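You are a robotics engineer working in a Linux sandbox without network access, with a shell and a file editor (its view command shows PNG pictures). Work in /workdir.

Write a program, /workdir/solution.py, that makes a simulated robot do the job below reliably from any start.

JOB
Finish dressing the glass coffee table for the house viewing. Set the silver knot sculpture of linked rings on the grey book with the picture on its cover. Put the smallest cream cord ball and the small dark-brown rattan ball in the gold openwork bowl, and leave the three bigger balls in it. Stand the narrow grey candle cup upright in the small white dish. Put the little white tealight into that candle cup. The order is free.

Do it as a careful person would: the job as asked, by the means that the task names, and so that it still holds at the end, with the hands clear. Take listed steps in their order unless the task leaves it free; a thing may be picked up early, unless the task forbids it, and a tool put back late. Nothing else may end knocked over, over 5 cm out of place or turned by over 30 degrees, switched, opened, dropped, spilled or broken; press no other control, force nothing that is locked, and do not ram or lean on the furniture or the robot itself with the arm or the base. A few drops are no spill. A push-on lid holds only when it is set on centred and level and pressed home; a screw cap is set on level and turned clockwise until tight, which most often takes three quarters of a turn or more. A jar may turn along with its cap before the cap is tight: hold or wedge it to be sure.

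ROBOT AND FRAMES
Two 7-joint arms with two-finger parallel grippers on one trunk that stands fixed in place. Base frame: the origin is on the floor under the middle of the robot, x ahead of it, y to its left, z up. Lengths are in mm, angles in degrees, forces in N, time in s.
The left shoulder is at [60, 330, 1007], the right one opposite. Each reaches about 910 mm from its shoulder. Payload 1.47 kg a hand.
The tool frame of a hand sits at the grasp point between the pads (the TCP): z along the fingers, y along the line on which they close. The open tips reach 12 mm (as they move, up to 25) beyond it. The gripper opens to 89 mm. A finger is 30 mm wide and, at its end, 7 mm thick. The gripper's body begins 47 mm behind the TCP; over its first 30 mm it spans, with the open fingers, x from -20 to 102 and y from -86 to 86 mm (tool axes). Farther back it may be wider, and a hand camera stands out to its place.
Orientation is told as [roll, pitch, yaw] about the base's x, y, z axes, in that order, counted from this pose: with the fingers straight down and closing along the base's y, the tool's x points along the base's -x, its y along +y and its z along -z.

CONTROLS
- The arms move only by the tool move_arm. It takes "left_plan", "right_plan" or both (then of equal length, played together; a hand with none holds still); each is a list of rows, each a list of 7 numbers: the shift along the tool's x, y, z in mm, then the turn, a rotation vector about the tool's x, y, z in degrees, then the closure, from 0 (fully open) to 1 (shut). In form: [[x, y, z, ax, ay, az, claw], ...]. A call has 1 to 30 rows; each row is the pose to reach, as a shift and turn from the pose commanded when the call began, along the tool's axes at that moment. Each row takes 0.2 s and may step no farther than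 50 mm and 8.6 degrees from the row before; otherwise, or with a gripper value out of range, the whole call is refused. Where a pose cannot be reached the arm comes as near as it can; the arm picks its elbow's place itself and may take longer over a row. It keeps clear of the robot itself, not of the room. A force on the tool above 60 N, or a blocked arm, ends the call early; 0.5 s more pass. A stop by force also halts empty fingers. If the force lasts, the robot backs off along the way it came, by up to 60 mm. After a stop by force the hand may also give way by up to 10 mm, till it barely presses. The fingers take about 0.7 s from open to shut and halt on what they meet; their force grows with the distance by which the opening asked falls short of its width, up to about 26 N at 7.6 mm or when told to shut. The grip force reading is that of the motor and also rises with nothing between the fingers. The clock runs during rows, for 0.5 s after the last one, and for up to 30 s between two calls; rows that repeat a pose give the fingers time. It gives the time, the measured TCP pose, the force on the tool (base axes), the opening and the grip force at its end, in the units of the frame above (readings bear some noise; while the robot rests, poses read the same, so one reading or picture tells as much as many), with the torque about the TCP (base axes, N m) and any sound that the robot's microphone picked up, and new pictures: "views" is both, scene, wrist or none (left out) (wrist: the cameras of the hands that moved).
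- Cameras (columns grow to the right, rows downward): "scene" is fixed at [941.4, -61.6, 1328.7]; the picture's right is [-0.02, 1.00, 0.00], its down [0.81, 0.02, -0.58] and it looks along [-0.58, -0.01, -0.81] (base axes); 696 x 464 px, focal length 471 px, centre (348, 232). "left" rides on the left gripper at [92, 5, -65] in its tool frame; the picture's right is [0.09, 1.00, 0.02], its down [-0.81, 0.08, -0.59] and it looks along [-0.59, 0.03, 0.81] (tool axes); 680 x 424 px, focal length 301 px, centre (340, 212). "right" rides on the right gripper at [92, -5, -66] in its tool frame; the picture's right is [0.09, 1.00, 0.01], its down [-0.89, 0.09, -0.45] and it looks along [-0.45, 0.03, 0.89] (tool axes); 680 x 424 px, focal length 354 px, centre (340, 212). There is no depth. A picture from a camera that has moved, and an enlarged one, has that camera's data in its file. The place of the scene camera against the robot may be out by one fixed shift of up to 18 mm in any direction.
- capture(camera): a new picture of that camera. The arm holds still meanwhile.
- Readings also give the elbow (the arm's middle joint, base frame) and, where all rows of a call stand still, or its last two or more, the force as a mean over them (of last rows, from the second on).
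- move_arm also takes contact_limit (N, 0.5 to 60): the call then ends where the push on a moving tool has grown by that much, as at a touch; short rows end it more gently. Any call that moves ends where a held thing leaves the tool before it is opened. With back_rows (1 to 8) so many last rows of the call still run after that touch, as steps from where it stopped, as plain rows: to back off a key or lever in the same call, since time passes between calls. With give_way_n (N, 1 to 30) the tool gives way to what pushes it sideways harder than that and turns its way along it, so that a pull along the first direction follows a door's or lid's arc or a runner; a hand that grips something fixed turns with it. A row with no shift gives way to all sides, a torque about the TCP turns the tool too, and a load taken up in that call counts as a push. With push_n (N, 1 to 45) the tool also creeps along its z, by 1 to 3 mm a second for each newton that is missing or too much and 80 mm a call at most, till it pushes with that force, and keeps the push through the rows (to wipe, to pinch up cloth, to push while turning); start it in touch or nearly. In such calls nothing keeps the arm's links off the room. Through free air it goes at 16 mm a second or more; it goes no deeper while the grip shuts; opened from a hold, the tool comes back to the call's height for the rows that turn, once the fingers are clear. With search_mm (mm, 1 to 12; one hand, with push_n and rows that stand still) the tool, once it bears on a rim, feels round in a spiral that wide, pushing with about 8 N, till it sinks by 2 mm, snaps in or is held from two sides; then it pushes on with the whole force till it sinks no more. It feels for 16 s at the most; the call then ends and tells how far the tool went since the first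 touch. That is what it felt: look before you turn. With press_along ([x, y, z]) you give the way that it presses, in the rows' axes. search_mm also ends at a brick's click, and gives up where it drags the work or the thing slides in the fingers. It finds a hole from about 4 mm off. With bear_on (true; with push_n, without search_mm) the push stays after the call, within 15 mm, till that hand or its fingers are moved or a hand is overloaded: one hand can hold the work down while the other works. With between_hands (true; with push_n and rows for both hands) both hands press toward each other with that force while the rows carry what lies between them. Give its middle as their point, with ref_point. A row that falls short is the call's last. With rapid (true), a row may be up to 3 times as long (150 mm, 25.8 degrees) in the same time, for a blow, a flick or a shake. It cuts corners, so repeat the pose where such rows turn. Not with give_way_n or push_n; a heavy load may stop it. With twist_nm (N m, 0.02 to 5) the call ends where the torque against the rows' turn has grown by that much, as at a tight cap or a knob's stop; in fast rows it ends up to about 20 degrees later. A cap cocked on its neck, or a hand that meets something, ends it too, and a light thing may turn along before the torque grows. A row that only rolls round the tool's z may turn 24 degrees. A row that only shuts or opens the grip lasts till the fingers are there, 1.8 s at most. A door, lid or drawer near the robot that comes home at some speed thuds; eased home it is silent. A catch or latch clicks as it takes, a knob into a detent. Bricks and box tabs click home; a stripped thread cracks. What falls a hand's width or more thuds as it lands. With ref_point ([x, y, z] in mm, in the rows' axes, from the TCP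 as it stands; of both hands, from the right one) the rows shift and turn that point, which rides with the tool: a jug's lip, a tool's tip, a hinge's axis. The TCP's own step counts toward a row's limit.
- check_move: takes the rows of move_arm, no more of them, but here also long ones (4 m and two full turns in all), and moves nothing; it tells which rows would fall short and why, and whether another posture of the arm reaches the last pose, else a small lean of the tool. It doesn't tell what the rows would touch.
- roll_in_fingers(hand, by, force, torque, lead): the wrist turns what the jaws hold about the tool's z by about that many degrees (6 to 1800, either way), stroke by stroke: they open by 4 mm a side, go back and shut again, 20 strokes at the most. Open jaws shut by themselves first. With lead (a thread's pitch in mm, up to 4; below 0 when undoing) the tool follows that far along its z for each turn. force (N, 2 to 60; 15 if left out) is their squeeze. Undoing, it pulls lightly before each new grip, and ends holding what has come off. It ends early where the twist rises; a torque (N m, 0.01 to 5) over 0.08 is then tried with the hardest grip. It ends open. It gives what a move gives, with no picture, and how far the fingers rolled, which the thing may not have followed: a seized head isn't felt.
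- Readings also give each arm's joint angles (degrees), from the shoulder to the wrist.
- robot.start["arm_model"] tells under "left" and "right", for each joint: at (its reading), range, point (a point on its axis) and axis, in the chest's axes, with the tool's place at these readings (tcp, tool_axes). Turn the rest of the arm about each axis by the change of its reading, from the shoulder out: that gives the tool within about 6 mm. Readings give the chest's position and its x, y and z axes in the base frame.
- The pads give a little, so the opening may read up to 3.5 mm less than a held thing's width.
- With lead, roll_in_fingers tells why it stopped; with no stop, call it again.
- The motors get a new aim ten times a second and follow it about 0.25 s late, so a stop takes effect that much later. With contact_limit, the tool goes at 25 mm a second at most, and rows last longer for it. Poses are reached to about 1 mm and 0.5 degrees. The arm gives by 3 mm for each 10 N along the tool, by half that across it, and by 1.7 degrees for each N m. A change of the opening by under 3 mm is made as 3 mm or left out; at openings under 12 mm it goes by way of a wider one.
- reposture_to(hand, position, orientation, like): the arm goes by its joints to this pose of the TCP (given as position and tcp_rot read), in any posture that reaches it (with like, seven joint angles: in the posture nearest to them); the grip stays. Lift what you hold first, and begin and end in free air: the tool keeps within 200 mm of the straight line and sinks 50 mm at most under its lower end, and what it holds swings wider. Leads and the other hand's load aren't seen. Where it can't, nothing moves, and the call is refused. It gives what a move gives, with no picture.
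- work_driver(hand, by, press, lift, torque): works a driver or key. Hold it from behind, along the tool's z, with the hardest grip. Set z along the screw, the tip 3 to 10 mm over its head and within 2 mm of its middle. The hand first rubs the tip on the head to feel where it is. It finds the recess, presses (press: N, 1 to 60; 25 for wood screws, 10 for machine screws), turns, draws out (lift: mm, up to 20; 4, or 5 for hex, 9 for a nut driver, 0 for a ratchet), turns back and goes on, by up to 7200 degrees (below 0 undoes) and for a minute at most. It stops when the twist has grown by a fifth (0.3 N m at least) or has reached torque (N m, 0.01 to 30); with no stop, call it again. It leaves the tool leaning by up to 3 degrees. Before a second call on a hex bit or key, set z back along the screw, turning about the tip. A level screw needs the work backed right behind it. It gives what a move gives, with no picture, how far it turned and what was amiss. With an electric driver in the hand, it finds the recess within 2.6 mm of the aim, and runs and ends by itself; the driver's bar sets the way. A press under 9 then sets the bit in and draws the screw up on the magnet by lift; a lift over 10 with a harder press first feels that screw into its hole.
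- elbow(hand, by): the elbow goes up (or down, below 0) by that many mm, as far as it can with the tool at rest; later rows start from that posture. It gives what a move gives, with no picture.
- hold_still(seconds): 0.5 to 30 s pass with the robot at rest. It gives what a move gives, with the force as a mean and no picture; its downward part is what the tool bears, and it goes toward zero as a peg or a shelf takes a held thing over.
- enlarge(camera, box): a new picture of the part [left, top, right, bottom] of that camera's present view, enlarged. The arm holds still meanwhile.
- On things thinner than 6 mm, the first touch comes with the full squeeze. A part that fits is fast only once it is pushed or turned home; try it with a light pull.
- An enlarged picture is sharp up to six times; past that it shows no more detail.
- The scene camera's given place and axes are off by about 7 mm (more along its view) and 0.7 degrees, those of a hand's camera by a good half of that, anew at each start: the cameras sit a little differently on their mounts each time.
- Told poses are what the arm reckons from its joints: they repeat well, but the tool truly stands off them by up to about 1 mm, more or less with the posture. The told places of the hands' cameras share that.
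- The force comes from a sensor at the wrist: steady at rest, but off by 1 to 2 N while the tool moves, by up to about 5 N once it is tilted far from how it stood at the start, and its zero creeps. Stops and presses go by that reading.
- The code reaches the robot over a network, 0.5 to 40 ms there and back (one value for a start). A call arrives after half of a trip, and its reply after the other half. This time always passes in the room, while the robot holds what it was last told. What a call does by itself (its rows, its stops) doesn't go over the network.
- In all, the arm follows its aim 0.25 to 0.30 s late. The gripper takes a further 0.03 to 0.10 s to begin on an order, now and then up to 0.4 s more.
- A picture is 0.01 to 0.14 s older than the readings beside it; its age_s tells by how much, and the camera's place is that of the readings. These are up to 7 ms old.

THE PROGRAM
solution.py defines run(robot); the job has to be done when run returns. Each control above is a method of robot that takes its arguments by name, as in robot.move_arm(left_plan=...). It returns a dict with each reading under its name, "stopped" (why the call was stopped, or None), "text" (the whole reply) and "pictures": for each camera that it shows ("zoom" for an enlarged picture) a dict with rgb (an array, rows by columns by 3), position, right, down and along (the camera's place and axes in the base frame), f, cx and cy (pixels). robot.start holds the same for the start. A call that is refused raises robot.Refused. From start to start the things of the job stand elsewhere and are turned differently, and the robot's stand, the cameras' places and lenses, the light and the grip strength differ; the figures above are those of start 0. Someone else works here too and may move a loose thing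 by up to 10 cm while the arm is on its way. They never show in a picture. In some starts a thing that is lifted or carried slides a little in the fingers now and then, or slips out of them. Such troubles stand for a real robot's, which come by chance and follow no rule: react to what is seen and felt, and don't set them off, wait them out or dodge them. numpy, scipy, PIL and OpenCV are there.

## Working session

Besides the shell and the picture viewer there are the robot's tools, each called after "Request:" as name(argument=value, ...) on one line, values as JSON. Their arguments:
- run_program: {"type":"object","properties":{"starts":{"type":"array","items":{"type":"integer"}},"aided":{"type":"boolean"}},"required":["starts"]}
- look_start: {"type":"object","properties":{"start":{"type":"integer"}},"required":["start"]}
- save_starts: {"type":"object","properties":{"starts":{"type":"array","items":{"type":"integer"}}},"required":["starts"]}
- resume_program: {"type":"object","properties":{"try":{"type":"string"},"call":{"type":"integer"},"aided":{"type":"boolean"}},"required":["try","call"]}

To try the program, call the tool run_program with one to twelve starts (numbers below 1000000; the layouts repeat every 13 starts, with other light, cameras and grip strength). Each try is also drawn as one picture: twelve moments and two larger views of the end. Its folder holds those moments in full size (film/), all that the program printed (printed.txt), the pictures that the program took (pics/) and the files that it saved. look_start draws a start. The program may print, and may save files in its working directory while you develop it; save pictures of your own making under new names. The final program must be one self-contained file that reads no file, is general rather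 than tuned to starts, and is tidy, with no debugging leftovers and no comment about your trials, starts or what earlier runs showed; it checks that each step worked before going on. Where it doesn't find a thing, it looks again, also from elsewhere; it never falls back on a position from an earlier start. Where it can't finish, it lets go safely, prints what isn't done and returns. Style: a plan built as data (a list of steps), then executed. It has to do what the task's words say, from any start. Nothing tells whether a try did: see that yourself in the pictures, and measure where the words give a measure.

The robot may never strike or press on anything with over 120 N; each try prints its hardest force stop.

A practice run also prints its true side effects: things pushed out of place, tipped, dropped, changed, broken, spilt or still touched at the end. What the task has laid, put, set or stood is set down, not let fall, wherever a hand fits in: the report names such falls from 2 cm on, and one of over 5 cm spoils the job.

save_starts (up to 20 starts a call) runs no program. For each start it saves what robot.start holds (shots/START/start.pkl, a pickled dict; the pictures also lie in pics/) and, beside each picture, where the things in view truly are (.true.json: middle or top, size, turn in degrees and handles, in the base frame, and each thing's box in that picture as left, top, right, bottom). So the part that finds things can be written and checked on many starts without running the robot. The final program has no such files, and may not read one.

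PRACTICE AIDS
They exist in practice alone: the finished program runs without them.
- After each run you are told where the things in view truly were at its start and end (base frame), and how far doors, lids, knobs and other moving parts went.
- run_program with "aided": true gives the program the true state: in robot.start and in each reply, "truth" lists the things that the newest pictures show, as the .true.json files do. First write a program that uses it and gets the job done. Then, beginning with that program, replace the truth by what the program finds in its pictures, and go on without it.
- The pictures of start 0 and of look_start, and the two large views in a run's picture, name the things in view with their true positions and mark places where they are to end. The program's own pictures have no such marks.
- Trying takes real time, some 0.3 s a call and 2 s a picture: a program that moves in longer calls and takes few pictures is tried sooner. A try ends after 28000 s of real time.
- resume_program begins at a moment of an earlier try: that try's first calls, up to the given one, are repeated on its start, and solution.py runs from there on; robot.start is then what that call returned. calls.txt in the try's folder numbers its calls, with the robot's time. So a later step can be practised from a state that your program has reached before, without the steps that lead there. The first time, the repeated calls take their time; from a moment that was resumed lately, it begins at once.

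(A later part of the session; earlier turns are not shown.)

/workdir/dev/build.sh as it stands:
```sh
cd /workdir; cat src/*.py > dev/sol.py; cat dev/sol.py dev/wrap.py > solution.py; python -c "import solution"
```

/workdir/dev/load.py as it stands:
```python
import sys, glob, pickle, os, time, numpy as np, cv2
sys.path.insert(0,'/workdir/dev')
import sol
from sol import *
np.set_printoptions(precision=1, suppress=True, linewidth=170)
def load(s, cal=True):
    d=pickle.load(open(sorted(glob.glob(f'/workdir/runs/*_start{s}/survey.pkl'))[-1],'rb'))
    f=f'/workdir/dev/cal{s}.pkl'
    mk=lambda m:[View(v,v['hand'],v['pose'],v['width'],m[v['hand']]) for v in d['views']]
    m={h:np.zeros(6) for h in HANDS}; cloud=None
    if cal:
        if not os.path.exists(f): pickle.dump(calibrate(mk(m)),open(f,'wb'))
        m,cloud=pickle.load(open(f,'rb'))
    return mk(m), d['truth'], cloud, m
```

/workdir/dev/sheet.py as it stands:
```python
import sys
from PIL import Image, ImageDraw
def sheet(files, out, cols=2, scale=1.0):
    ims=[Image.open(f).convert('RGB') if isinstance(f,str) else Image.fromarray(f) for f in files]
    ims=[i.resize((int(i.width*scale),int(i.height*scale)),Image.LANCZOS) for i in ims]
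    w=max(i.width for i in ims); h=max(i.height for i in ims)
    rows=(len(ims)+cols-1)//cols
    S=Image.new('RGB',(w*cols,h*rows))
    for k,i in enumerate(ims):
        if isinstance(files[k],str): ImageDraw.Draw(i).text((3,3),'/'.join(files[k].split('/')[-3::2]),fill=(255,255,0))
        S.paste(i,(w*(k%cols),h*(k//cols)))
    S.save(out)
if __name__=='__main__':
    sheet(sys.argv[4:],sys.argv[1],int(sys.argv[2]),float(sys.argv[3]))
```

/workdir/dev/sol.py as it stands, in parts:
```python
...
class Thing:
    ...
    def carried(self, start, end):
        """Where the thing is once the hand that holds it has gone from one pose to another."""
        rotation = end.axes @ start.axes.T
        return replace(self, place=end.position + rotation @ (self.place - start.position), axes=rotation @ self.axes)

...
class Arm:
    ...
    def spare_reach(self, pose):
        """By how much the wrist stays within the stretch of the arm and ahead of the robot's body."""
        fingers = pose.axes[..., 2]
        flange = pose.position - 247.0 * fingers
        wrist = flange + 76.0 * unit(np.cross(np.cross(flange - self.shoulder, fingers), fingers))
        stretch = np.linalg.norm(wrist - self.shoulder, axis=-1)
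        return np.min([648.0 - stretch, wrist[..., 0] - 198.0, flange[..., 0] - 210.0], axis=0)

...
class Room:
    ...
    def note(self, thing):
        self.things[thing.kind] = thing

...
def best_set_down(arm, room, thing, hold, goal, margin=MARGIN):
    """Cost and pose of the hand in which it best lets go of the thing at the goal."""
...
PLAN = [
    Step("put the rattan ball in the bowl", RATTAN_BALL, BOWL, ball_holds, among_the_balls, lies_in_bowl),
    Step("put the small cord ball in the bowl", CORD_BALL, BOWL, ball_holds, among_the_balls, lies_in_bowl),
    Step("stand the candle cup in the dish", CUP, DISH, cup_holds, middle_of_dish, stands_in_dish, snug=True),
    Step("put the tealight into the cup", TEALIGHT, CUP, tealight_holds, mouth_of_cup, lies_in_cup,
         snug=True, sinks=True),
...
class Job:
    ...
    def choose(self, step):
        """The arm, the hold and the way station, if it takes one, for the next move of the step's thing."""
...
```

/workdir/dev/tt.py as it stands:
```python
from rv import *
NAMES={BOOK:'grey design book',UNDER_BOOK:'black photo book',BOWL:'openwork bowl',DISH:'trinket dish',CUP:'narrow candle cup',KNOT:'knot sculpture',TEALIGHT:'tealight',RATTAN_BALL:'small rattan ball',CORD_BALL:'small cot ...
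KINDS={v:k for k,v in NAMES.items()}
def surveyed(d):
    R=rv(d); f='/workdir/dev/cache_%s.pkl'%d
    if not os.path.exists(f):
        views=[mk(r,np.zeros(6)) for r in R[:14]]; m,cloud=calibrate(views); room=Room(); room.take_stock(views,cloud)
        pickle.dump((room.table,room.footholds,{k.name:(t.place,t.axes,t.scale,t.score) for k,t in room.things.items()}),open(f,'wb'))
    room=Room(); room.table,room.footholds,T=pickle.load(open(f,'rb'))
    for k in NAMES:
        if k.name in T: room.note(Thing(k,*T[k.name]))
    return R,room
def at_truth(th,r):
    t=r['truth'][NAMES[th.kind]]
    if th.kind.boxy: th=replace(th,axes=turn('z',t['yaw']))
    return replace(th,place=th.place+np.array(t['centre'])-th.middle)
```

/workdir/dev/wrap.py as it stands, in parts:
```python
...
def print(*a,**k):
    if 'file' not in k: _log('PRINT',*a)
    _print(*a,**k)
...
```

```bash
cd /workdir && cat src/00_head.py src/40_arm.py
```

```text
"""Dress the glass coffee table: knot on the book, small balls in the bowl, cup in the dish, tealight in the cup.

Things are found by matching the outlines of simple shape models against the edges in the hand
cameras' pictures. Lengths are in mm, angles in degrees, all in the base frame.
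"""
import copy
import itertools
from dataclasses import dataclass, field, replace
from typing import Callable, NamedTuple

import cv2
import numpy as np
from scipy import ndimage
from scipy.optimize import least_squares
from scipy.spatial.transform import Rotation

HANDS = ("left", "right")
SIDE = {"left": 1.0, "right": -1.0}
UP = np.array([0.0, 0.0, 1.0])
FINGERS_DOWN = np.diag([-1.0, 1.0, -1.0])
FULL_OPENING = 89.0
CHEST_FRONT = 168.0
PARKED = np.array([400.0, 480.0, 760.0])
ALOFT = 680.0  # from this height on a hand may swing freely


# ---------------------------------------------------------------- geometry

def unit(v):
    return v / np.maximum(np.linalg.norm(v, axis=-1, keepdims=True), 1e-9)


def turn(axes, angles):
    return Rotation.from_euler(axes, angles, degrees=True).as_matrix()


def heading(v):
    return np.degrees(np.arctan2(v[..., 1], v[..., 0]))


def direction(yaw):
    return np.array([np.cos(np.radians(yaw)), np.sin(np.radians(yaw)), 0.0])


def wrapped(angle):
    return (angle + 180.0) % 360.0 - 180.0


def flat_distance(a, b):
    return float(np.hypot(a[0] - b[0], a[1] - b[1]))


def tip_reach(opening):
    """How far the fingertips stand beyond the TCP: they swing on 55 mm links."""
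    return float(np.sqrt(55.0 ** 2 - (opening / 2 - 9.5) ** 2) - 30.2)


def mirrored(blocks):
    """The points of each block of x, y and z values, on both sides of the tool."""
    return [np.array(list(itertools.product(*block))) * [1, side, 1] for block in blocks for side in (1, -1)]


def finger_blocks(opening):
    tip, pad = tip_reach(opening), opening / 2
    return mirrored([((-15, 0, 15), (pad, pad + 7), (tip - 12, tip)),
                     ((-15, 0, 15), (pad, pad + 13), (tip - 45, tip - 14)),
                     ((-12, 12), (pad, pad + 42), (-75, tip - 45)),
                     ((-20, 20), (0, 50), (-75, -47))])


def hand_points(opening):
    """Points all over the fingers, the camera and the body of a hand, in the tool's frame."""
    return np.concatenate(finger_blocks(opening) + mirrored([((50, 80, 105), (8, 25), (-47,)),
                                                             ((-60,), (18,), (-85, -120)),
                                                             ((-35, 110), (45,), (-80, -140))]))


# ---------------------------------------------------------------- arms

class Setback(Exception):
    """Something did not go as planned, so the step has to start over."""


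class Pose(NamedTuple):
    """Place and axes of the tool; also a stack of them."""
    position: np.ndarray
    axes: np.ndarray

    def shifted(self, by):
        return Pose(self.position + by, self.axes)

    def at_height(self, height):
        return self.shifted((height - self.position[2]) * UP)

    def row_to(self, other):
        """The shift and the turn to another pose, along the tool's axes."""
        rotation = Rotation.from_matrix(self.axes.T @ other.axes)
        return [*(other.position - self.position) @ self.axes, *rotation.as_rotvec(degrees=True)]


def hand_axes(angles):
    """Fingers down with the camera toward a bearing, then leaning out toward it, then leaning sideways."""
    return turn("ZYX", np.add(angles, [180, 0, 0])) @ FINGERS_DOWN


class Arm:
    """One arm with its gripper and its camera."""

    def __init__(self, robot, hand):
        self.robot, self.hand, self.reading = robot, hand, robot.start
        self.shoulder = np.array([60.0, 330.0 * SIDE[hand], 1007.0])
        self.mount = np.zeros(6)
        self.claw = 0.0
        self.load = None       # the thing in the fingers, as it stood when it was gripped
        self.grip_view = None  # the picture taken then

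    @property
    def pose(self):
        return Pose(np.array(self.reading[f"{self.hand}_position"], float),
                    turn("xyz", self.reading[f"{self.hand}_tcp_rot"]) @ FINGERS_DOWN)

    @property
    def opening(self):
        return self.reading[f"{self.hand}_width"]

    @property
    def held(self):
        return self.load and self.load.carried(self.grip_view.pose, self.pose)

    @property
    def is_gripping(self):
        return self.opening > max(FULL_OPENING * (1 - self.claw) + 0.8, 8)

    @property
    def fell_short(self):
        return any("out of reach" in name for name in self.reading)

    def azimuth(self, position):
        return heading(position - self.shoulder)

    def spin(self, pose):
        """How far the hand is rolled from its natural posture, in which the camera is on the far side."""
        return wrapped(heading(pose.axes[..., 0]) - self.azimuth(pose.position))

    def spare_reach(self, pose):
        """By how much the wrist stays within the stretch of the arm and ahead of the robot's body."""
        fingers = pose.axes[..., 2]
        flange = pose.position - 247.0 * fingers
        wrist = flange + 76.0 * unit(np.cross(np.cross(flange - self.shoulder, fingers), fingers))
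        stretch = np.linalg.norm(wrist - self.shoulder, axis=-1)
        return np.min([648.0 - stretch, wrist[..., 0] - 198.0, flange[..., 0] - 210.0], axis=0)

    def natural(self, position, spin=0.0, lean=0.0):
        """A pose told from the natural posture; a hand that holds something keeps it level instead of leaning."""
        bearing = self.azimuth(position) + spin
        if self.load:
            return Pose(position, turn("z", bearing - heading(self.pose.axes[:, 0])) @ self.pose.axes)
        return Pose(position, hand_axes([bearing, lean, 0.0]))

    def path(self, start, end, pace):
        """Poses along a straight line, on which the hand never rolls through the wrist's stop."""
        first, last = (np.array([self.azimuth(pose.position) + self.spin(pose),
                                 *Rotation.from_matrix(pose.axes @ FINGERS_DOWN).as_euler("ZYX", degrees=True)[1:]])
                       for pose in (start, end))
        count = int(max(np.linalg.norm(end.position - start.position) / pace, np.linalg.norm(last - first) / 6.5)) + 1
        return [Pose(start.position + part * (end.position - start.position), hand_axes(first + part * (last - first)))
                for part in np.arange(1, count + 1) / count]

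    def play(self, rows, **options):
        plan = [[*map(float, row), self.claw] for row in rows]
        self.reading = self.robot.move_arm(**{f"{self.hand}_plan": plan}, **options)

    def follow(self, waypoints, pace, **options):
        """Go through the waypoints at so many mm a row, as far as the arm can; tells what stopped it, if anything."""
        poses = [pose for leg in zip([self.pose, *waypoints], waypoints) for pose in self.path(*leg, pace)]
        for first in range(0, len(poses), 24):
            self.play([self.pose.row_to(pose) for pose in poses[first:first + 24]], **options)
            if self.reading["stopped"] or self.fell_short:
                break
        return self.reading["stopped"]

    def go(self, *waypoints, pace=45.0, slack=4.0, **options):
        """Follow the waypoints, with no stop on the way, to within the slack of the last."""
        stopped = self.follow(waypoints, pace, **options)
        if stopped:
            raise Setback(f"the {self.hand} arm was stopped ({stopped})")
        if self.fell_short and np.linalg.norm(self.pose.position - waypoints[-1].position) > slack:
            raise Setback(f"the {self.hand} arm fell short")

    def feel_toward(self, pose, pace, force):
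        """Go toward the pose until something pushes back with that force; tells whether it did."""
        return "force" in (self.follow([pose], pace, contact_limit=force) or "")

    def set_opening(self, opening):
        self.claw = float(np.clip(1 - opening / FULL_OPENING, 0, 1))
        self.play(np.zeros((2, 6)))

    def squeeze(self, width):
        """Shut step by step until the thing resists firmly, so that a soft one is held but not crushed."""
        for opening in np.arange(0.7 * width, 0.3 * width, -4.0):
            self.set_opening(opening)
            if self.opening > opening + 3:
                break

    def wait(self, seconds):
        self.reading = self.robot.hold_still(seconds=seconds)

    def look(self):
        self.wait(0.5)
        picture = self.robot.capture(camera=self.hand)["pictures"][self.hand]
        return View(picture, self.hand, self.pose, self.opening, self.mount)

    def park(self):
        """Out to the side and back into the natural posture, from which straight moves let the joints drift."""
        position, axes = self.natural(PARKED * [1, SIDE[self.hand], 1])
        if np.linalg.norm(position - self.pose.position) > 5:
            self.follow([self.pose.at_height(max(self.pose.position[2], ALOFT))], 25)
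            self.reading = self.robot.reposture_to(
                hand=self.hand, position=position.tolist(),
                orientation=Rotation.from_matrix(axes @ FINGERS_DOWN).as_euler("xyz", degrees=True).tolist(),
                like=[float(-SIDE[self.hand] * self.azimuth(position)), 50, 0, 100, 0, 40, 0])
```

```bash
cd /workdir && cat src/60_plan.py src/70_job.py
```

```text
# ---------------------------------------------------------------- choosing grips and ways to set things down

MARGIN = 2.0  # the least gap between the hand and anything that it is not to touch
BEARINGS = range(0, 360, 10)
ANY_WAY_UP = hand_axes(list(itertools.product(BEARINGS, range(-20, 31, 10), range(-20, 21, 10))))


class Hold(NamedTuple):
    """A way to hold a thing: the hand's pose or poses that give it, and how much against it there is."""
    pose: Pose
    width: float
    cost: float = 0.0
    good: bool = True    # else the thing is better fetched nearer and gripped anew
    play: float = 22.0   # how much wider than the thing the fingers open

    @property
    def opening(self):
        return min(self.width + self.play, FULL_OPENING)


class Goal(NamedTuple):
    """Places at which a thing may be set down, each with a cost, and the yaws that it may have there."""
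    places: np.ndarray
    costs: np.ndarray = np.zeros(1)
    yaws: tuple = tuple(BEARINGS)


def ball_holds(ball):
    """In the middle of the pads; nearer their tips where the ball lies too far off for that."""
    for beyond, cost in ((5, 0), (9, 1), (13, 4), (18, 10), (22, 20), (26, 40)):
        yield Hold(Pose(ball.place - beyond * ANY_WAY_UP[..., 2], ANY_WAY_UP), 2 * ball.radius, cost, beyond < 15)


def cup_holds(cup):
    for lean in range(-10, 36, 5):
        axes = cup.axes @ hand_axes([(bearing, lean, 0) for bearing in BEARINGS])
        for beyond, cost in ((0, 0), (10, 4)):
            yield Hold(Pose(cup.point(60 * UP) - beyond * axes[..., 2], axes), 2 * cup.radius, cost)


def tealight_holds(tealight):
    """By its upper part, so that it hangs into the cup's mouth, which is too narrow for the fingers."""
    width = 2 * tealight.radius
    for lean in range(-10, 36, 5):
        axes = tealight.axes @ hand_axes([(bearing, lean, 0) for bearing in BEARINGS])
        tips = tealight.point(max(6.0, 2.5 + 15 * abs(np.sin(np.radians(lean)))) * UP)
        yield Hold(Pose(tips - tip_reach(width) * axes[..., 2], axes), width, (lean / 8) ** 2, good=lean == 0)


def knot_holds(knot):
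    """By the top of the middle ring, under which it hangs level; the pads lie along that ring's slant."""
    for bearing, slant in ((110, -10), (290, 10)):
        for lean in (-10, 0, 10):
            axes = knot.axes @ hand_axes([(bearing, lean, slant)])
            top = knot.point(np.array([14.0, 3.5, 62.7]))
            yield Hold(Pose(top - 14 * axes[..., 2], axes), 2 * KNOT_TUBE * knot.scale[0], abs(lean) / 5, play=8)


def among_the_balls(room, ball):
    """The low places of the bowl, where the ball has no way to fall."""
    places = room.nesting(ball, grid(room[BOWL].place, 130, 4))
    places = places[np.argsort(places[:, 2])[:40]]
    return Goal(places, (places[:, 2] - places[0, 2]) / 2)


def middle_of_dish(room, cup):
    return Goal(room[DISH].point(DISH_FLOOR * UP)[None])


def mouth_of_cup(room, tealight):
    heights = np.arange(-8.0, 8.0)
    return Goal(room[CUP].point(CUP.top * UP) + heights[:, None] * UP, 3 * (heights - heights[0]))


def middle_of_book(room, knot):
    book = room[BOOK]
    return Goal(book.place[None], yaws=tuple(book.yaw + half + off for half in (0, 180) for off in range(-30, 31, 10)))


def handiest(arm, poses, costs, opening, obstacles, table, margin=MARGIN):
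    """Cost and pose of the best of the hand's poses; the cost is infinite if none is within reach and clear."""
    spare, spin = arm.spare_reach(poses), np.abs(arm.spin(poses))
    lean = np.degrees(np.arccos(np.clip(-poses.axes[:, 2, 2], -1, 1)))
    costs = costs + (lean / 18) ** 2 + (spin / 70) ** 2 + np.maximum(15 - spare, 0) / 6
    rows = np.flatnonzero((spare > 1) & (spin < 130))
    best = np.inf, None
    for part in np.array_split(rows[np.argsort(costs[rows])], len(rows) // 300 + 1):
        if not len(part) or costs[part[0]] >= best[0]:
            break
        points = poses.position[part, None] + hand_points(opening) @ poses.axes[part].transpose(0, 2, 1)
        nearby = [thing for thing in obstacles if thing.gap(poses.position[part]).min() < 180]
        play = np.min([thing.distance(points).min(1) for thing in nearby] + [np.full(len(part), 12.0)], axis=0)
        clear = (play > margin) & (points[..., 2].min(1) > table + margin - 1) & (points[..., 0].min(1) > CHEST_FRONT)
        total = np.where(clear, costs[part] + (12 - play) ** 2 / 20, np.inf)
        if total.min() < best[0]:
            row = part[total.argmin()]
            best = total.min(), Pose(poses.position[row], poses.axes[row])
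    return best


def best_set_down(arm, room, thing, hold, goal, margin=MARGIN):
    """Cost and pose of the hand in which it best lets go of the thing at the goal."""
    if thing.kind in SMALL_BALLS:
        axes = ANY_WAY_UP
    else:
        axes = turn("z", np.array(goal.yaws)[:, None]) @ thing.axes.T @ hold.pose.axes
    offsets = axes @ ((thing.place - hold.pose.position) @ hold.pose.axes)
    poses = Pose((goal.places[:, None] - offsets).reshape(-1, 3), np.tile(axes, (len(goal.places), 1, 1)))
    costs, opening = np.repeat(goal.costs, len(axes)), min(hold.width + 10, hold.opening)
    return handiest(arm, poses, costs, opening, room.others(thing.kind), room.table, margin)


def possible_holds(arm, room, thing, holds):
    for hold in holds(thing):
        cost, pose = handiest(arm, hold.pose, hold.cost, hold.opening, room.others(thing.kind), room.table)
        if pose:
            yield hold._replace(pose=pose, cost=cost)


def best_move(arms, room, thing, holds, goal, fussy):
    """The arm and the hold with which the thing is best brought to the goal in one go, or None."""
    options = [(arm, hold) for arm in arms for hold in possible_holds(arm, room, thing, holds)
               if hold.good or not fussy]
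    least, best = np.inf, None
    for arm, hold in sorted(options, key=lambda option: option[1].cost):
        if hold.cost < least:
            cost = hold.cost + best_set_down(arm, room, thing, hold, goal)[0]
            if cost < least:
                least, best = cost, (arm, hold)
    return best


# ---------------------------------------------------------------- the plan

class Step(NamedTuple):
    text: str
    thing: Kind
    target: Kind
    holds: Callable      # the ways to hold the thing
    goal: Callable       # where to let go of it
    done: Callable       # whether thing and target are as asked
    snug: bool = False   # it takes a last look to hit the target
    sinks: bool = False  # it goes out of sight in the target, where the fingers cannot follow


PLAN = [
    Step("put the rattan ball in the bowl", RATTAN_BALL, BOWL, ball_holds, among_the_balls, lies_in_bowl),
    Step("put the small cord ball in the bowl", CORD_BALL, BOWL, ball_holds, among_the_balls, lies_in_bowl),
    Step("stand the candle cup in the dish", CUP, DISH, cup_holds, middle_of_dish, stands_in_dish, snug=True),
    Step("put the tealight into the cup", TEALIGHT, CUP, tealight_holds, mouth_of_cup, lies_in_cup,
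         snug=True, sinks=True),
    Step("set the knot on the grey book", KNOT, BOOK, knot_holds, middle_of_book, sits_on_book),
]

SURVEY = [  # x, y, z, spin and lean of the left hand; the right one mirrors them
    (400, 330, 700, 0, 25), (620, 330, 700, 0, 25), (600, 160, 680, 70, 5), (620, 0, 690, 20, 25),
    (480, -80, 700, -50, 0), (400, 60, 680, 30, 25), (420, 190, 700, 100, 0)]
ATTEMPTS = 8
HEADROOM = 40.0  # kept under a carried thing, which may slide down in the fingers


# ---------------------------------------------------------------- carrying it out

class Job:
    def __init__(self, robot):
        self.robot = robot
        self.arms = [Arm(robot, hand) for hand in HANDS]
        self.room = Room()
        self.sunk = set()
        self.survey_shifts = itertools.cycle([0 * UP] + [50 * direction(yaw) for yaw in (180, 60, 300)])

    @property
    def travel_height(self):
        return self.room.table + 205

    def rise(self, arm):
        if self.room.table and arm.pose.position[2] < self.travel_height - 3:
            arm.follow([arm.pose.at_height(self.travel_height)], 25)

    def make_way(self, busy=None):
        """Lift both hands clear and park all but the busy one."""
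        for arm in self.arms:
            self.rise(arm)
            if arm is not busy:
                arm.park()

    def survey(self):
        """Look over the whole table with both hands, each time from other places."""
        views, shift = [], next(self.survey_shifts)
        for arm in self.arms:
            self.make_way()
            side = SIDE[arm.hand]
            for x, y, z, spin, lean in SURVEY:
                arm.go(arm.natural(shift + [x, side * y, z], side * spin, lean), slack=np.inf)
                views.append(arm.look())
        mounts, cloud = calibrate(views)
        for arm in self.arms:
            arm.mount = mounts[arm.hand]
        self.room.take_stock(views, cloud)

    def peer(self, arm, pose, target):
        """A view of the target from about this pose, shifted so that a held thing does not hide it."""
        if not arm.held:
            arm.go(pose, slack=np.inf)
            return arm.look()
        blinkered = arm.grip_view.without(arm.load)

        def merit(shift):
            shown = blinkered.shown(target.carried(pose.shifted(shift), blinkered.pose))
            return shown - np.linalg.norm(shift) / 800 - (arm.spare_reach(pose.shifted(shift)) < 10)

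        arm.go(pose.shifted(max(grid(0 * UP, 90, 30), key=merit)), pace=30, slack=np.inf)
        return arm.look().without(arm.held)

    def look_around(self, thing):
        """Close views of the thing from three sides."""
        arm = min(self.arms, key=lambda arm: (not arm.held, flat_distance(arm.shoulder, thing.place)))
        self.make_way(arm)
        lean, views = np.clip((thing.place[0] - 300) / 10, 0, 28), []
        for stance in ((-65, lean / 4), (0, lean), (65, lean / 4)):
            axes = arm.natural(thing.place, *stance).axes
            x, y, _ = thing.place + axes @ [50, 0, -200]
            position = np.array([max(x, 270), y, max(self.travel_height, thing.top + 140)])
            views.append(self.peer(arm, Pose(position, axes), thing))
        return views

    def relocate(self, kind, views=None):
        """Find the thing again, by close views, near where it was last; tells whether it is there."""
        known = self.room.things.get(kind)
        found = known and self.room.find_near(known, views or self.look_around(known), 150)
        if found:
            self.room.note(found)
        return bool(found)

    def confirm(self, kind, view):
        """Correct the thing's place by the view; False if that shows it is no longer where it was."""
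        known = self.room[kind]
        if view.shown(known) < 0.2:
            return True
        found = self.room.find_near(known, [view], 15)
        rival = self.room.find_near(known, [view], 110)
        if not found or flat_distance(found.place, known.place) > 12 or (rival and rival.score > found.score + 0.1):
            return False
        self.room.note(found)
        return True

    def choose(self, step):
        """The arm, the hold and the way station, if it takes one, for the next move of the step's thing."""
        room, thing = self.room, self.room[step.thing]
        goal = step.goal(room, thing)
        for fussy in (True, False):
            move = best_move(self.arms, room, thing, step.holds, goal, fussy)
            if move:
                return *move, None
            for place in room.way_stations(thing):
                farther = place + 8 * unit(thing.place - place) * [1, 1, 0]
                if all(best_move(self.arms, room, replace(thing, place=there), step.holds, goal, fussy)
                       for there in (farther, place)):
                    station = Goal(place[None])
                    move = best_move(self.arms, room, thing, step.holds, station, fussy=False)
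                    if move:
                        return *move, station
        raise Setback(f"neither arm can bring the {thing.kind.name} there")

    def pick_up(self, arm, kind, hold):
        planned = self.room[kind]
        self.make_way()
        grip = hold.pose
        for height in (self.travel_height, planned.top + 50):
            arm.go(grip.at_height(height))
            if not self.confirm(kind, arm.look()):
                raise Setback(f"the {kind.name} is not where it was")
            thing = self.room[kind]
            rotation = turn("z", (thing.yaw - planned.yaw) * kind.boxy)
            grip = Pose(thing.place + rotation @ (hold.pose.position - planned.place), rotation @ hold.pose.axes)
        arm.set_opening(hold.opening)
        arm.go(grip.at_height(planned.top + 35))
        arm.go(grip, pace=4, contact_limit=12 if kind is KNOT else 5)
        if kind in SMALL_BALLS:
            arm.squeeze(hold.width)
        else:
            arm.set_opening(0)
        if not arm.is_gripping or arm.opening > hold.width + 7:
            arm.set_opening(hold.opening)
            raise Setback(f"the fingers did not close on the {kind.name}")
        arm.grip_view = arm.look()
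        arm.load = refine([arm.grip_view], thing, freedom(level=3, height=0, yaw=2 * kind.boxy), 4)

    def carry(self, arm, hold, step, station):
        """Bring the held thing over its place, low but clear of everything; gives the pose in which to let go."""
        def rest():
            goal, margin = (station, 0.0) if station else (step.goal(self.room, arm.held), MARGIN)
            _, pose = best_set_down(arm, self.room, arm.held, hold._replace(pose=arm.pose), goal, margin)
            if not pose:
                raise Setback(f"the hand has no room to set the {step.thing.name} down")
            return pose

        end = rest()
        hang = max(arm.pose.position[2] - arm.held.bottom, 35)
        height = self.room.skyline(arm.held, end.position) + hang + HEADROOM
        arm.go(arm.pose.shifted(12 * UP), pace=4)
        arm.go(arm.pose.at_height(height), pace=25)
        if not station:
            view = self.peer(arm, end.at_height(height), self.room[step.target])
            if not self.confirm(step.target, view) and not self.relocate(step.target):
                raise Setback(f"the {step.target.name} is not where it was")
            end = rest()
        arm.go(end.at_height(max(height, arm.pose.position[2])), end.shifted(HEADROOM * UP), pace=25)
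        if not arm.is_gripping:
            raise Setback(f"the {step.thing.name} has slipped out")
        return end

    def check_aim(self, arm, step):
        """A last look, right above the target."""
        view, aimed_at = arm.look().without(arm.held), self.room[step.target].place
        if not self.confirm(step.target, view) or flat_distance(aimed_at, self.room[step.target].place) > 5:
            raise Setback(f"the {step.target.name} has been moved")

    def set_down(self, arm, hold, rest):
        """Lower the held thing until its weight has left the hand, then let go."""
        arm.wait(0.5)
        weight = max(-arm.reading[f"{arm.hand}_contact_force"][2], 0)
        arm.feel_toward(rest.shifted(4 * UP), 3, max(3.0, weight))
        if not arm.feel_toward(rest.shifted(-22 * UP), 0.7, max(2.5, weight)):
            raise Setback(f"nothing was felt under the {arm.held.kind.name}")
        self.let_go(arm, min(hold.width + 12, hold.opening))

    def let_sink(self, arm, rest):
        """Hold the thing into the target's mouth and ease the grip before opening it, so that it goes straight down."""
        arm.feel_toward(rest, 2, 3)
        if np.linalg.norm(arm.pose.position - rest.position) > 4:
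            raise Setback(f"the {arm.held.kind.name} does not go in")
        arm.set_opening(arm.opening - 2)
        self.let_go(arm, FULL_OPENING)

    def let_go(self, arm, opening):
        if arm.held:
            self.room.note(arm.held)
        arm.load = None
        arm.set_opening(opening)
        self.rise(arm)
        if opening < FULL_OPENING:
            arm.set_opening(FULL_OPENING)

    def deliver(self, arm, hold, step, station):
        rest = self.carry(arm, hold, step, station)
        if step.snug and not station:
            self.check_aim(arm, step)
        if step.sinks and not station:
            self.let_sink(arm, rest)
        else:
            self.set_down(arm, hold, rest)

    def inspect(self, step, station):
        """See where the thing and its target are, now that the hand has let go."""
        room, views = self.room, self.look_around(self.room[step.thing])
        if self.relocate(step.thing, views):
            views = [view.without(room[step.thing]) for view in views]
        elif station or not step.sinks:
            raise Setback(f"the {step.thing.name} did not stay where it was put")
        if not station and not self.relocate(step.target, views):
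            raise Setback(f"the {step.target.name} is not where it was")
        if step.sinks and self.is_done(step):
            self.sunk.add(room.things.pop(step.thing).kind)

    def transfer(self, step):
        """One move of the step's thing; if that cannot be finished, the thing is put back."""
        arm, hold, station = self.choose(step)
        self.pick_up(arm, step.thing, hold)
        try:
            self.deliver(arm, hold, step, station)
        except Setback:
            if arm.held and arm.is_gripping:
                self.deliver(arm, hold, step, Goal(arm.load.place[None], yaws=(arm.load.yaw,)))
            raise
        self.inspect(step, station)

    def free_hands(self):
        """Set down what is still held, right where it is, and open the hands."""
        for arm in self.arms:
            if arm.held and arm.is_gripping:
                arm.feel_toward(arm.pose.at_height(self.room.table + 15), 4, 5)
            if arm.claw:
                self.let_go(arm, arm.opening + 20 * arm.is_gripping)

    def is_done(self, step):
        things = self.room.things
        if step.thing not in things:
            return step.thing in self.sunk
        return step.target in things and step.done(things[step.thing], things[step.target])

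    def carry_out(self, step):
        """Move the step's thing until it is seen in its place; look again after every setback."""
        needed, setbacks = (step.thing, step.target), 0
        for _ in range(ATTEMPTS):
            try:
                self.free_hands()
                known = all(self.relocate(kind) if setbacks else kind in self.room.things for kind in needed)
                if setbacks > 1 or not known:
                    self.survey()
                if not self.is_done(step):
                    self.transfer(step)
                if self.is_done(step):
                    return
                setbacks = 0
            except (Setback, self.robot.Refused) as trouble:
                print(f"{step.text}: {trouble}")
                setbacks += 1

    def withdraw(self):
        try:
            self.free_hands()
            self.make_way()
        except self.robot.Refused as trouble:
            print(f"the hands stay above the table: {trouble}")


def run(robot):
    job = Job(robot)
    for step in PLAN + PLAN:  # the second round mends what has been disturbed meanwhile
        if not job.is_done(step):
            job.carry_out(step)
    job.withdraw()
    for step in PLAN:
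        if not job.is_done(step):
            print(f"not done: {step.text}")
```

```bash
cd /workdir && cat src/50_room.py; ls dev; ls runs | tail -80
```

```text
# ---------------------------------------------------------------- what stands where

SURVEYED = (BOOK, UNDER_BOOK, BOWL, DISH, CUP, KNOT, TEALIGHT, RATTAN_BALL, CORD_BALL)
CARRIED = (CUP, KNOT, TEALIGHT, RATTAN_BALL, CORD_BALL)
AREA_MIDDLE, AREA_REACH = np.array([500.0, 0.0, 0.0]), (340, 620)


class Room:
    """The table's height and the things on it, as last seen."""

    def __init__(self):
        self.table = None
        self.things = {}
        self.footholds = []

    def __getitem__(self, kind):
        if kind not in self.things:
            raise Setback(f"the {kind.name} is not to be seen")
        return self.things[kind]

    def note(self, thing):
        self.things[thing.kind] = thing

    def others(self, kind):
        return [thing for thing in self.things.values() if thing.kind is not kind]

    def resting(self, thing, places):
        """Those of the places outside the bowl where the thing could be, each at the height it would have there."""
        ground, free = np.full(len(places), self.table), np.ones(len(places), bool)
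        for other in self.others(thing.kind):
            gap = other.gap(places)
            if other.kind in (BOOK, UNDER_BOOK):
                ground[gap < 0] = np.maximum(ground[gap < 0], other.top)
            elif other.kind is DISH:
                ground[gap < -10] = other.bottom + DISH_FLOOR
            elif other.kind is BOWL:
                free &= gap > -60
            elif other.kind.half[1] > 0.95 * thing.kind.half[1]:
                free &= gap > 5
        rise = np.where(np.abs(ground - thing.bottom) > 4, ground - thing.bottom, 0)
        return np.column_stack([places[:, :2], thing.place[2] + rise])[free]

    def nesting(self, ball, places):
        """Those of the places inside the bowl, each at the height where a ball let down meets the bowl or a ball."""
        bowl = self[BOWL]
        places = places[bowl.gap(places) < -45]
        spokes = (bowl.gap(places) + bowl.radius) / bowl.scale[0]
        heights = bowl.bottom + bowl.scale[2] * np.interp(spokes, *bowl_lining(ball.radius / bowl.scale[0]))
        for other in self.others(ball.kind):
            if other.kind.lumps:
                centres, radius = other.kind.lumps
                for centre in other.point(centres):
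                    rise = (radius * other.scale[0] + ball.radius) ** 2 - ((places - centre)[:, :2] ** 2).sum(1)
                    heights[rise > 0] = np.maximum(heights[rise > 0], centre[2] + np.sqrt(rise[rise > 0]))
        return np.column_stack([places[:, :2], heights])[heights < bowl.top]

    def nooks(self, ball, places):
        """Where a ball could lie in the bowl, given that the other balls yield a little."""
        places = self.nesting(ball, places)
        return np.concatenate([places + rise * UP for rise in (-21, -14, -7, 0, 7)])

    def best_fit(self, like, views, places):
        """The thing at the likeliest of the places, or None. Its height and size take several views to tell."""
        kind = like.kind
        limits = freedom(height=5 * (len(views) > 1), size=5 * (len(views) > 3), yaw=8 * (len(kind.yaws) > 1))
        fits = [fit for fit in search(views, like, places, limits) if fit.score >= kind.enough]
        if kind in SMALL_BALLS:
            looks = {fit: surface_look(views, fit) for fit in fits}
            fits = [fit for fit in fits if looks[fit][0] > 0.0055]
            fits.sort(key=lambda fit: -fit.score - (kind is RATTAN_BALL) * looks[fit][1])
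        return polish(views, fits[0], limits) if fits else None

    def find_near(self, like, views, reach):
        places = grid(like.place, reach, like.kind.step)
        if like.kind in SMALL_BALLS and lies_in_bowl(like, self[BOWL]):
            places = self.nooks(like, places)
        elif like.kind in CARRIED:
            places = self.resting(like, places)
        return self.best_fit(like, views, places)

    def find_anywhere(self, kind, views, cloud):
        if kind is BOOK:
            return find_book(views, cloud)
        if kind is UNDER_BOOK:
            book = self[BOOK]
            size = book.scale[:2].mean()
            return self.find_near(Thing(kind, book.place + BOOK.bottom * size * UP, scale=np.full(3, size)), views, 60)
        like = Thing(kind, AREA_MIDDLE + (self.table - kind.bottom) * UP)
        places = grid(like.place, AREA_REACH, kind.step)
        found = self.best_fit(like, views, self.resting(like, places))
        if found is None and kind in SMALL_BALLS:
            return self.best_fit(like, views, self.nooks(like, places))
        return found

    def take_stock(self, views, cloud):
        """Find everything anew in views of the whole table."""
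        for kind in SURVEYED:
            known = self.things.pop(kind, None)
            found = (known and self.find_near(known, views, 15)) or self.find_anywhere(kind, views, cloud)
            if found or (known and kind not in CARRIED):
                self.note(found or known)
            if self.table is None:
                self.table = self[BOOK].top + (BOOK.bottom + UNDER_BOOK.bottom) * self[BOOK].scale[:2].mean()
        standing = [thing for thing in self.things.values() if abs(thing.bottom - self.table) < 12]
        self.table = float(np.median([self.table] + [thing.bottom for thing in standing]))
        self.footholds += [thing.place[:2] for thing in standing]

    def way_stations(self, thing):
        """Free places, nearest first, on the grey book or between places where things have stood on the glass."""
        places = self.resting(thing, grid(thing.place, 400, 20))
        glass = cv2.convexHull(np.float32(self.footholds))
        on_glass = np.array([cv2.pointPolygonTest(glass, place[:2].tolist(), False) > 0 for place in places])
        on_book = self[BOOK].gap(places) < -thing.radius - 25
        others = self.others(thing.kind)
        places = np.concatenate([
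            outside(places[on_glass], others, thing.radius + 15),
            outside(places[on_book], [other for other in others if other.top > self[BOOK].top], thing.radius + 15)])
        return places[np.argsort(np.linalg.norm(places - thing.place, axis=1))]

    def skyline(self, thing, end):
        """The height of the tallest thing beside the straight way of a thing to a place."""
        way = np.linspace(thing.place, end, 30)
        return max([self.table] + [other.top for other in self.others(thing.kind) if other.gap(way).min() < 150])


def lies_in_bowl(ball, bowl):
    return bowl.gap(ball.place) < -40 and ball.bottom > bowl.bottom + 10


def stands_in_dish(cup, dish):
    return flat_distance(cup.place, dish.place) < 7 and cup.tilt < 6


def lies_in_cup(tealight, cup):
    return flat_distance(tealight.middle, cup.place) < 12


def sits_on_book(knot, book):
    return book.gap(knot.point(KNOT_RINGS[:, 0])).max() < -25
a.png
b.png
base.py
bp.py
build.sh
cache_015_start52.pkl
cache_015_start53.pkl
cache_015_start54.pkl
cache_015_start55.pkl
cache_015_start56.pkl
cache_015_start57.pkl
cache_015_start58.pkl
cache_015_start60.pkl
cache_018_start59.pkl
cache_018_start61.pkl
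cache_018_start62.pkl
cache_018_start63.pkl
cache_018_start64.pkl
cache_018_start67.pkl
cache_018_start68.pkl
cache_018_start71.pkl
cache_018_start73.pkl
cache_018_start80.pkl
cal39.pkl
cal40.pkl
cal41.pkl
cal42.pkl
cal43.pkl
cal44.pkl
cal45.pkl
cal46.pkl
cal47.pkl
cal48.pkl
cal49.pkl
cal50.pkl
cal51.pkl
drops.py
e1.py
e10.py
e11.py
e2.py
e3.py
e4.py
e5.py
e6.py
e7.py
e8.py
e9.py
e_tidy.py
ed.py
k1.py
k2.py
k3.py
k4.py
k5.py
kin.py
knot.npy
lay.py
load.py
rv.py
sheet.py
sheet0.png
sheet12.png
sheet6.png
sol.py
sol_023.py
src_v1
src_v1b
src_v2
src_v3
sum.py
sum2.py
t1.py
t2.py
t20.py
t21.py
t22.py
t23.py
t24.py
t25.py
t3.py
t4.py
t5.py
t_body.py
t_putback.py
t_putback2.py
t_unwind.py
t_unwind2.py
t_unwind3.py
tt.py
wrap.py
015_start52
015_start53
015_start54
015_start55
015_start56
015_start57
015_start58
015_start60
016_start57
017_start57
018_start59
018_start61
018_start62
018_start63
018_start64
018_start67
018_start68
018_start71
018_start73
018_start80
019_start56
019_start59
019_start61
020_start56
020_start59
020_start61
021_start56
021_start61
022_start104
022_start105
022_start106
022_start107
022_start108
022_start109
022_start110
022_start111
022_start112
022_start114
022_start115
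022_start116
023_start200
023_start201
023_start202
023_start203
023_start204
023_start205
023_start206
023_start207
023_start208
023_start209
023_start210
023_start211
024_start210
025_start200
025_start210
026_start210
027_start210
028_start210
029_start210
030_start210
031_start210
032_start210
033_start212
033_start213
033_start214
033_start215
033_start216
033_start217
033_start218
033_start219
033_start220
033_start221
033_start222
033_start223
034_start212
035_start215
036_start213
036_start215
036_start219
037_start219
```

```bash
cd /workdir/dev && cat rv.py | head -30 && cat > t26.py <<'EOF'
from tt import *
import sys
from multiprocessing import Pool
class FakeRobot:
    start={}
    class Refused(Exception): pass
def one(d):
    R,room=surveyed(d)
    job=Job(FakeRobot()); job.room=room
    out=[]
    for step in PLAN:
        s=step.thing.name[:8]+':'
        for k in range(4):
            try:
                arm,hold,station=job.choose(step)
            except Setback as e:
                s+=' FAIL(%s)'%e; break
            th=room[step.thing]
            goal=station or step.goal(room,th)
            c,pose=best_set_down(arm,room,th,hold,goal)
            lean=lambda p: np.degrees(np.arccos(-p.axes[2,2]))
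            s+=' %s[sp %.0f/%.0f ln %.0f/%.0f%s]'%(arm.hand[0],arm.spare_reach(hold.pose),arm.spare_reach(pose),lean(hold.pose),lean(pose),' st' if station else '')
            room.note(th.carried(hold.pose,pose))
            if not station: break
        out.append(s)
    return d+' L%d '%(int(d.split('start')[1])%13)+' | '.join(out)
ds=['022_start%d'%i for i in range(104,117) if i!=113]+['018_start61']
with Pool(4) as p:
    for r in p.imap(one,ds): print(r,flush=True)
EOF
timeout 560 python3 t26.py
```

```text
from load import *
from sheet import sheet
def rv(d):
    d=glob.glob('/workdir/runs/'+d)[0]; R=pickle.load(open(d+'/views.pkl','rb'))
    F=[f for f in sorted(glob.glob(d+'/pics/*.png'),key=lambda f:int(os.path.basename(f).split('_')[0])) if '/000_' not in f]
    assert len(F)==len(R),(len(F),len(R))
    for r,f in zip(R,F): r['file']=f
    return R
def mk(r,mount=None):
    v=View(dict(r['picture'],rgb=cv2.imread(r['file'])[...,::-1]),r['hand'],Pose(*r['pose']),r['opening'],r['mount'] if mount is None else mount); v.n=r['n']; return v
def draw(v,*things,mask=True):
    im=v.rgb.copy()
    if mask: im[~v.clear]=im[~v.clear]//2+np.array([0,0,60],np.uint8)
    for th,c in zip(things,((255,0,0),(0,255,0),(255,255,0))):
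        for p in th.outline(v)[0]:
            if np.abs(p).max()<3000: cv2.circle(im,tuple(np.rint(p).astype(int).tolist()),1,c,-1)
    cv2.putText(im,str(getattr(v,'n','')),(5,20),0,.6,(255,255,0)); return im
if __name__=='__main__':
    R=rv(sys.argv[1]); a,b=map(int,sys.argv[2:4])
    sheet([draw(mk(r),mask=False) for r in R if a<=r['n']<=b],'/workdir/dev/a.png',3,0.62)
022_start104 L0 rattan b: r[sp 4/151 ln 22/10] | cord bal: r[sp 36/187 ln 0/10] | candle c: l[sp 16/14 ln 5/5] | tealight: l[sp 64/21 ln 0/0] | knot: l[sp 140/137 ln 10/10]
022_start105 L1 rattan b: l[sp 35/182 ln 0/10] | cord bal: l[sp 15/149 ln 14/10] | candle c: r[sp 36/23 ln 5/5] | tealight: r[sp 10/54 ln 20/20 st] r[sp 12/8 ln 0/0] | knot: r[sp 171/163 ln 10/10]
022_start106 L2 rattan b: r[sp 2/165 ln 14/10] | cord bal: r[sp 60/184 ln 0/10] | candle c: l[sp 18/7 ln 20/20] | tealight: l[sp 56/13 ln 10/10] | knot: l[sp 191/112 ln 10/10]
022_start107 L3 rattan b: l[sp 62/156 ln 0/10] | cord bal: r[sp 4/2 ln 22/31] | candle c: r[sp 18/15 ln 10/10] | tealight: r[sp 6/59 ln 25/25 st] r[sp 13/43 ln nan/nan] | knot: r[sp 184/134 ln 10/10]
022_start108 L4 rattan b: l[sp 55/181 ln 0/10] | cord bal: l[sp 17/161 ln 20/10] | candle c: r[sp 19/30 ln 5/5] | tealight: r[sp 8/24 ln 5/5 st] r[sp 8/13 ln 0/0] | knot: r[sp 162/186 ln 10/10]
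022_start109 L5 rattan b: l[sp 39/185 ln 0/10] | cord bal: l[sp 17/155 ln 20/10] | candle c: r[sp 11/15 ln 5/5] | tealight: r[sp 1/59 ln 25/25 st] r[sp 6/27 ln nan/nan] | knot: r[sp 135/157 ln 10/10]
022_start110 L6 rattan b: l[sp 57/199 ln 0/10] | cord bal: l[sp 2/15 ln 36/30 st] l[sp 3/129 ln 30/10] | candle c: r[sp 18/28 ln 10/10] | tealight: r[sp 9/42 ln 10/10 st] r[sp 12/58 ln nan/nan] | knot: r[sp 120/149 ln 10/10]
022_start111 L7 rattan b: l[sp 47/148 ln 0/10] | cord bal: l[sp 11/196 ln 22/10] | candle c: r[sp 54/30 ln 0/0] | tealight: r[sp 12/32 ln 10/10 st] r[sp 4/30 ln nan/nan] | knot: r[sp 157/165 ln 10/10]
022_start112 L8 rattan b: l[sp 23/167 ln 0/10] | cord bal: r[sp 2/33 ln 30/0] | candle c: r[sp 16/23 ln 5/5] | tealight: r[sp 4/45 ln 15/15 st] r[sp 5/42 ln 0/0] | knot: r[sp 113/125 ln 10/10]
022_start114 L10 rattan b: l[sp 64/128 ln 0/10] | cord bal: l[sp 2/17 ln 30/10 st] l[sp 21/192 ln 14/10] | candle c: r[sp 7/20 ln 25/25] | tealight: r[sp 4/135 ln 30/30 st] r[sp 76/68 ln 0/0] | knot: r[sp 153/185 ln 10/10]
022_start115 L11 rattan b: l[sp 18/190 ln 0/10] | cord bal: l[sp 17/156 ln 20/10] | candle c: r[sp 25/19 ln 0/0] | tealight: r[sp 3/60 ln 25/25 st] r[sp 9/19 ln nan/nan] | knot: r[sp 135/151 ln 10/10]
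022_start116 L12 rattan b: l[sp 40/159 ln 0/10] | cord bal: l[sp 13/178 ln 14/10] | candle c: r[sp 22/37 ln 0/0] | tealight: l[sp 2/119 ln 20/20 st] r[sp 52/37 ln 0/0] | knot: r[sp 143/105 ln 10/10]
018_start61 L9 rattan b: l[sp 16/95 ln 0/10] | cord bal: l[sp 14/168 ln 20/10] | candle c: r[sp 15/25 ln 5/5] | tealight: r[sp 14/30 ln 5/5 st] r[sp 14/8 ln 0/0] | knot: r[sp 177/164 ln 10/10]/workdir/dev/t26.py:21: RuntimeWarning: invalid value encountered in arccos
  lean=lambda p: np.degrees(np.arccos(-p.axes[2,2]))
/workdir/dev/t26.py:21: RuntimeWarning: invalid value encountered in arccos
  lean=lambda p: np.degrees(np.arccos(-p.axes[2,2]))
/workdir/dev/t26.py:21: RuntimeWarning: invalid value encountered in arccos
  lean=lambda p: np.degrees(np.arccos(-p.axes[2,2]))
```

```bash
cd /workdir && sh dev/build.sh && cp dev/sol.py solution.py && rm -rf dev/src_v4 && cp -r src dev/src_v4 && python3 -c "import ast;ast.parse(open('solution.py').read())" && tail -12 solution.py
```

```text
            print(f"the hands stay above the table: {trouble}")


def run(robot):
    job = Job(robot)
    for step in PLAN + PLAN:  # the second round mends what has been disturbed meanwhile
        if not job.is_done(step):
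            job.carry_out(step)
    job.withdraw()
    for step in PLAN:
        if not job.is_done(step):
            print(f"not done: {step.text}")
```

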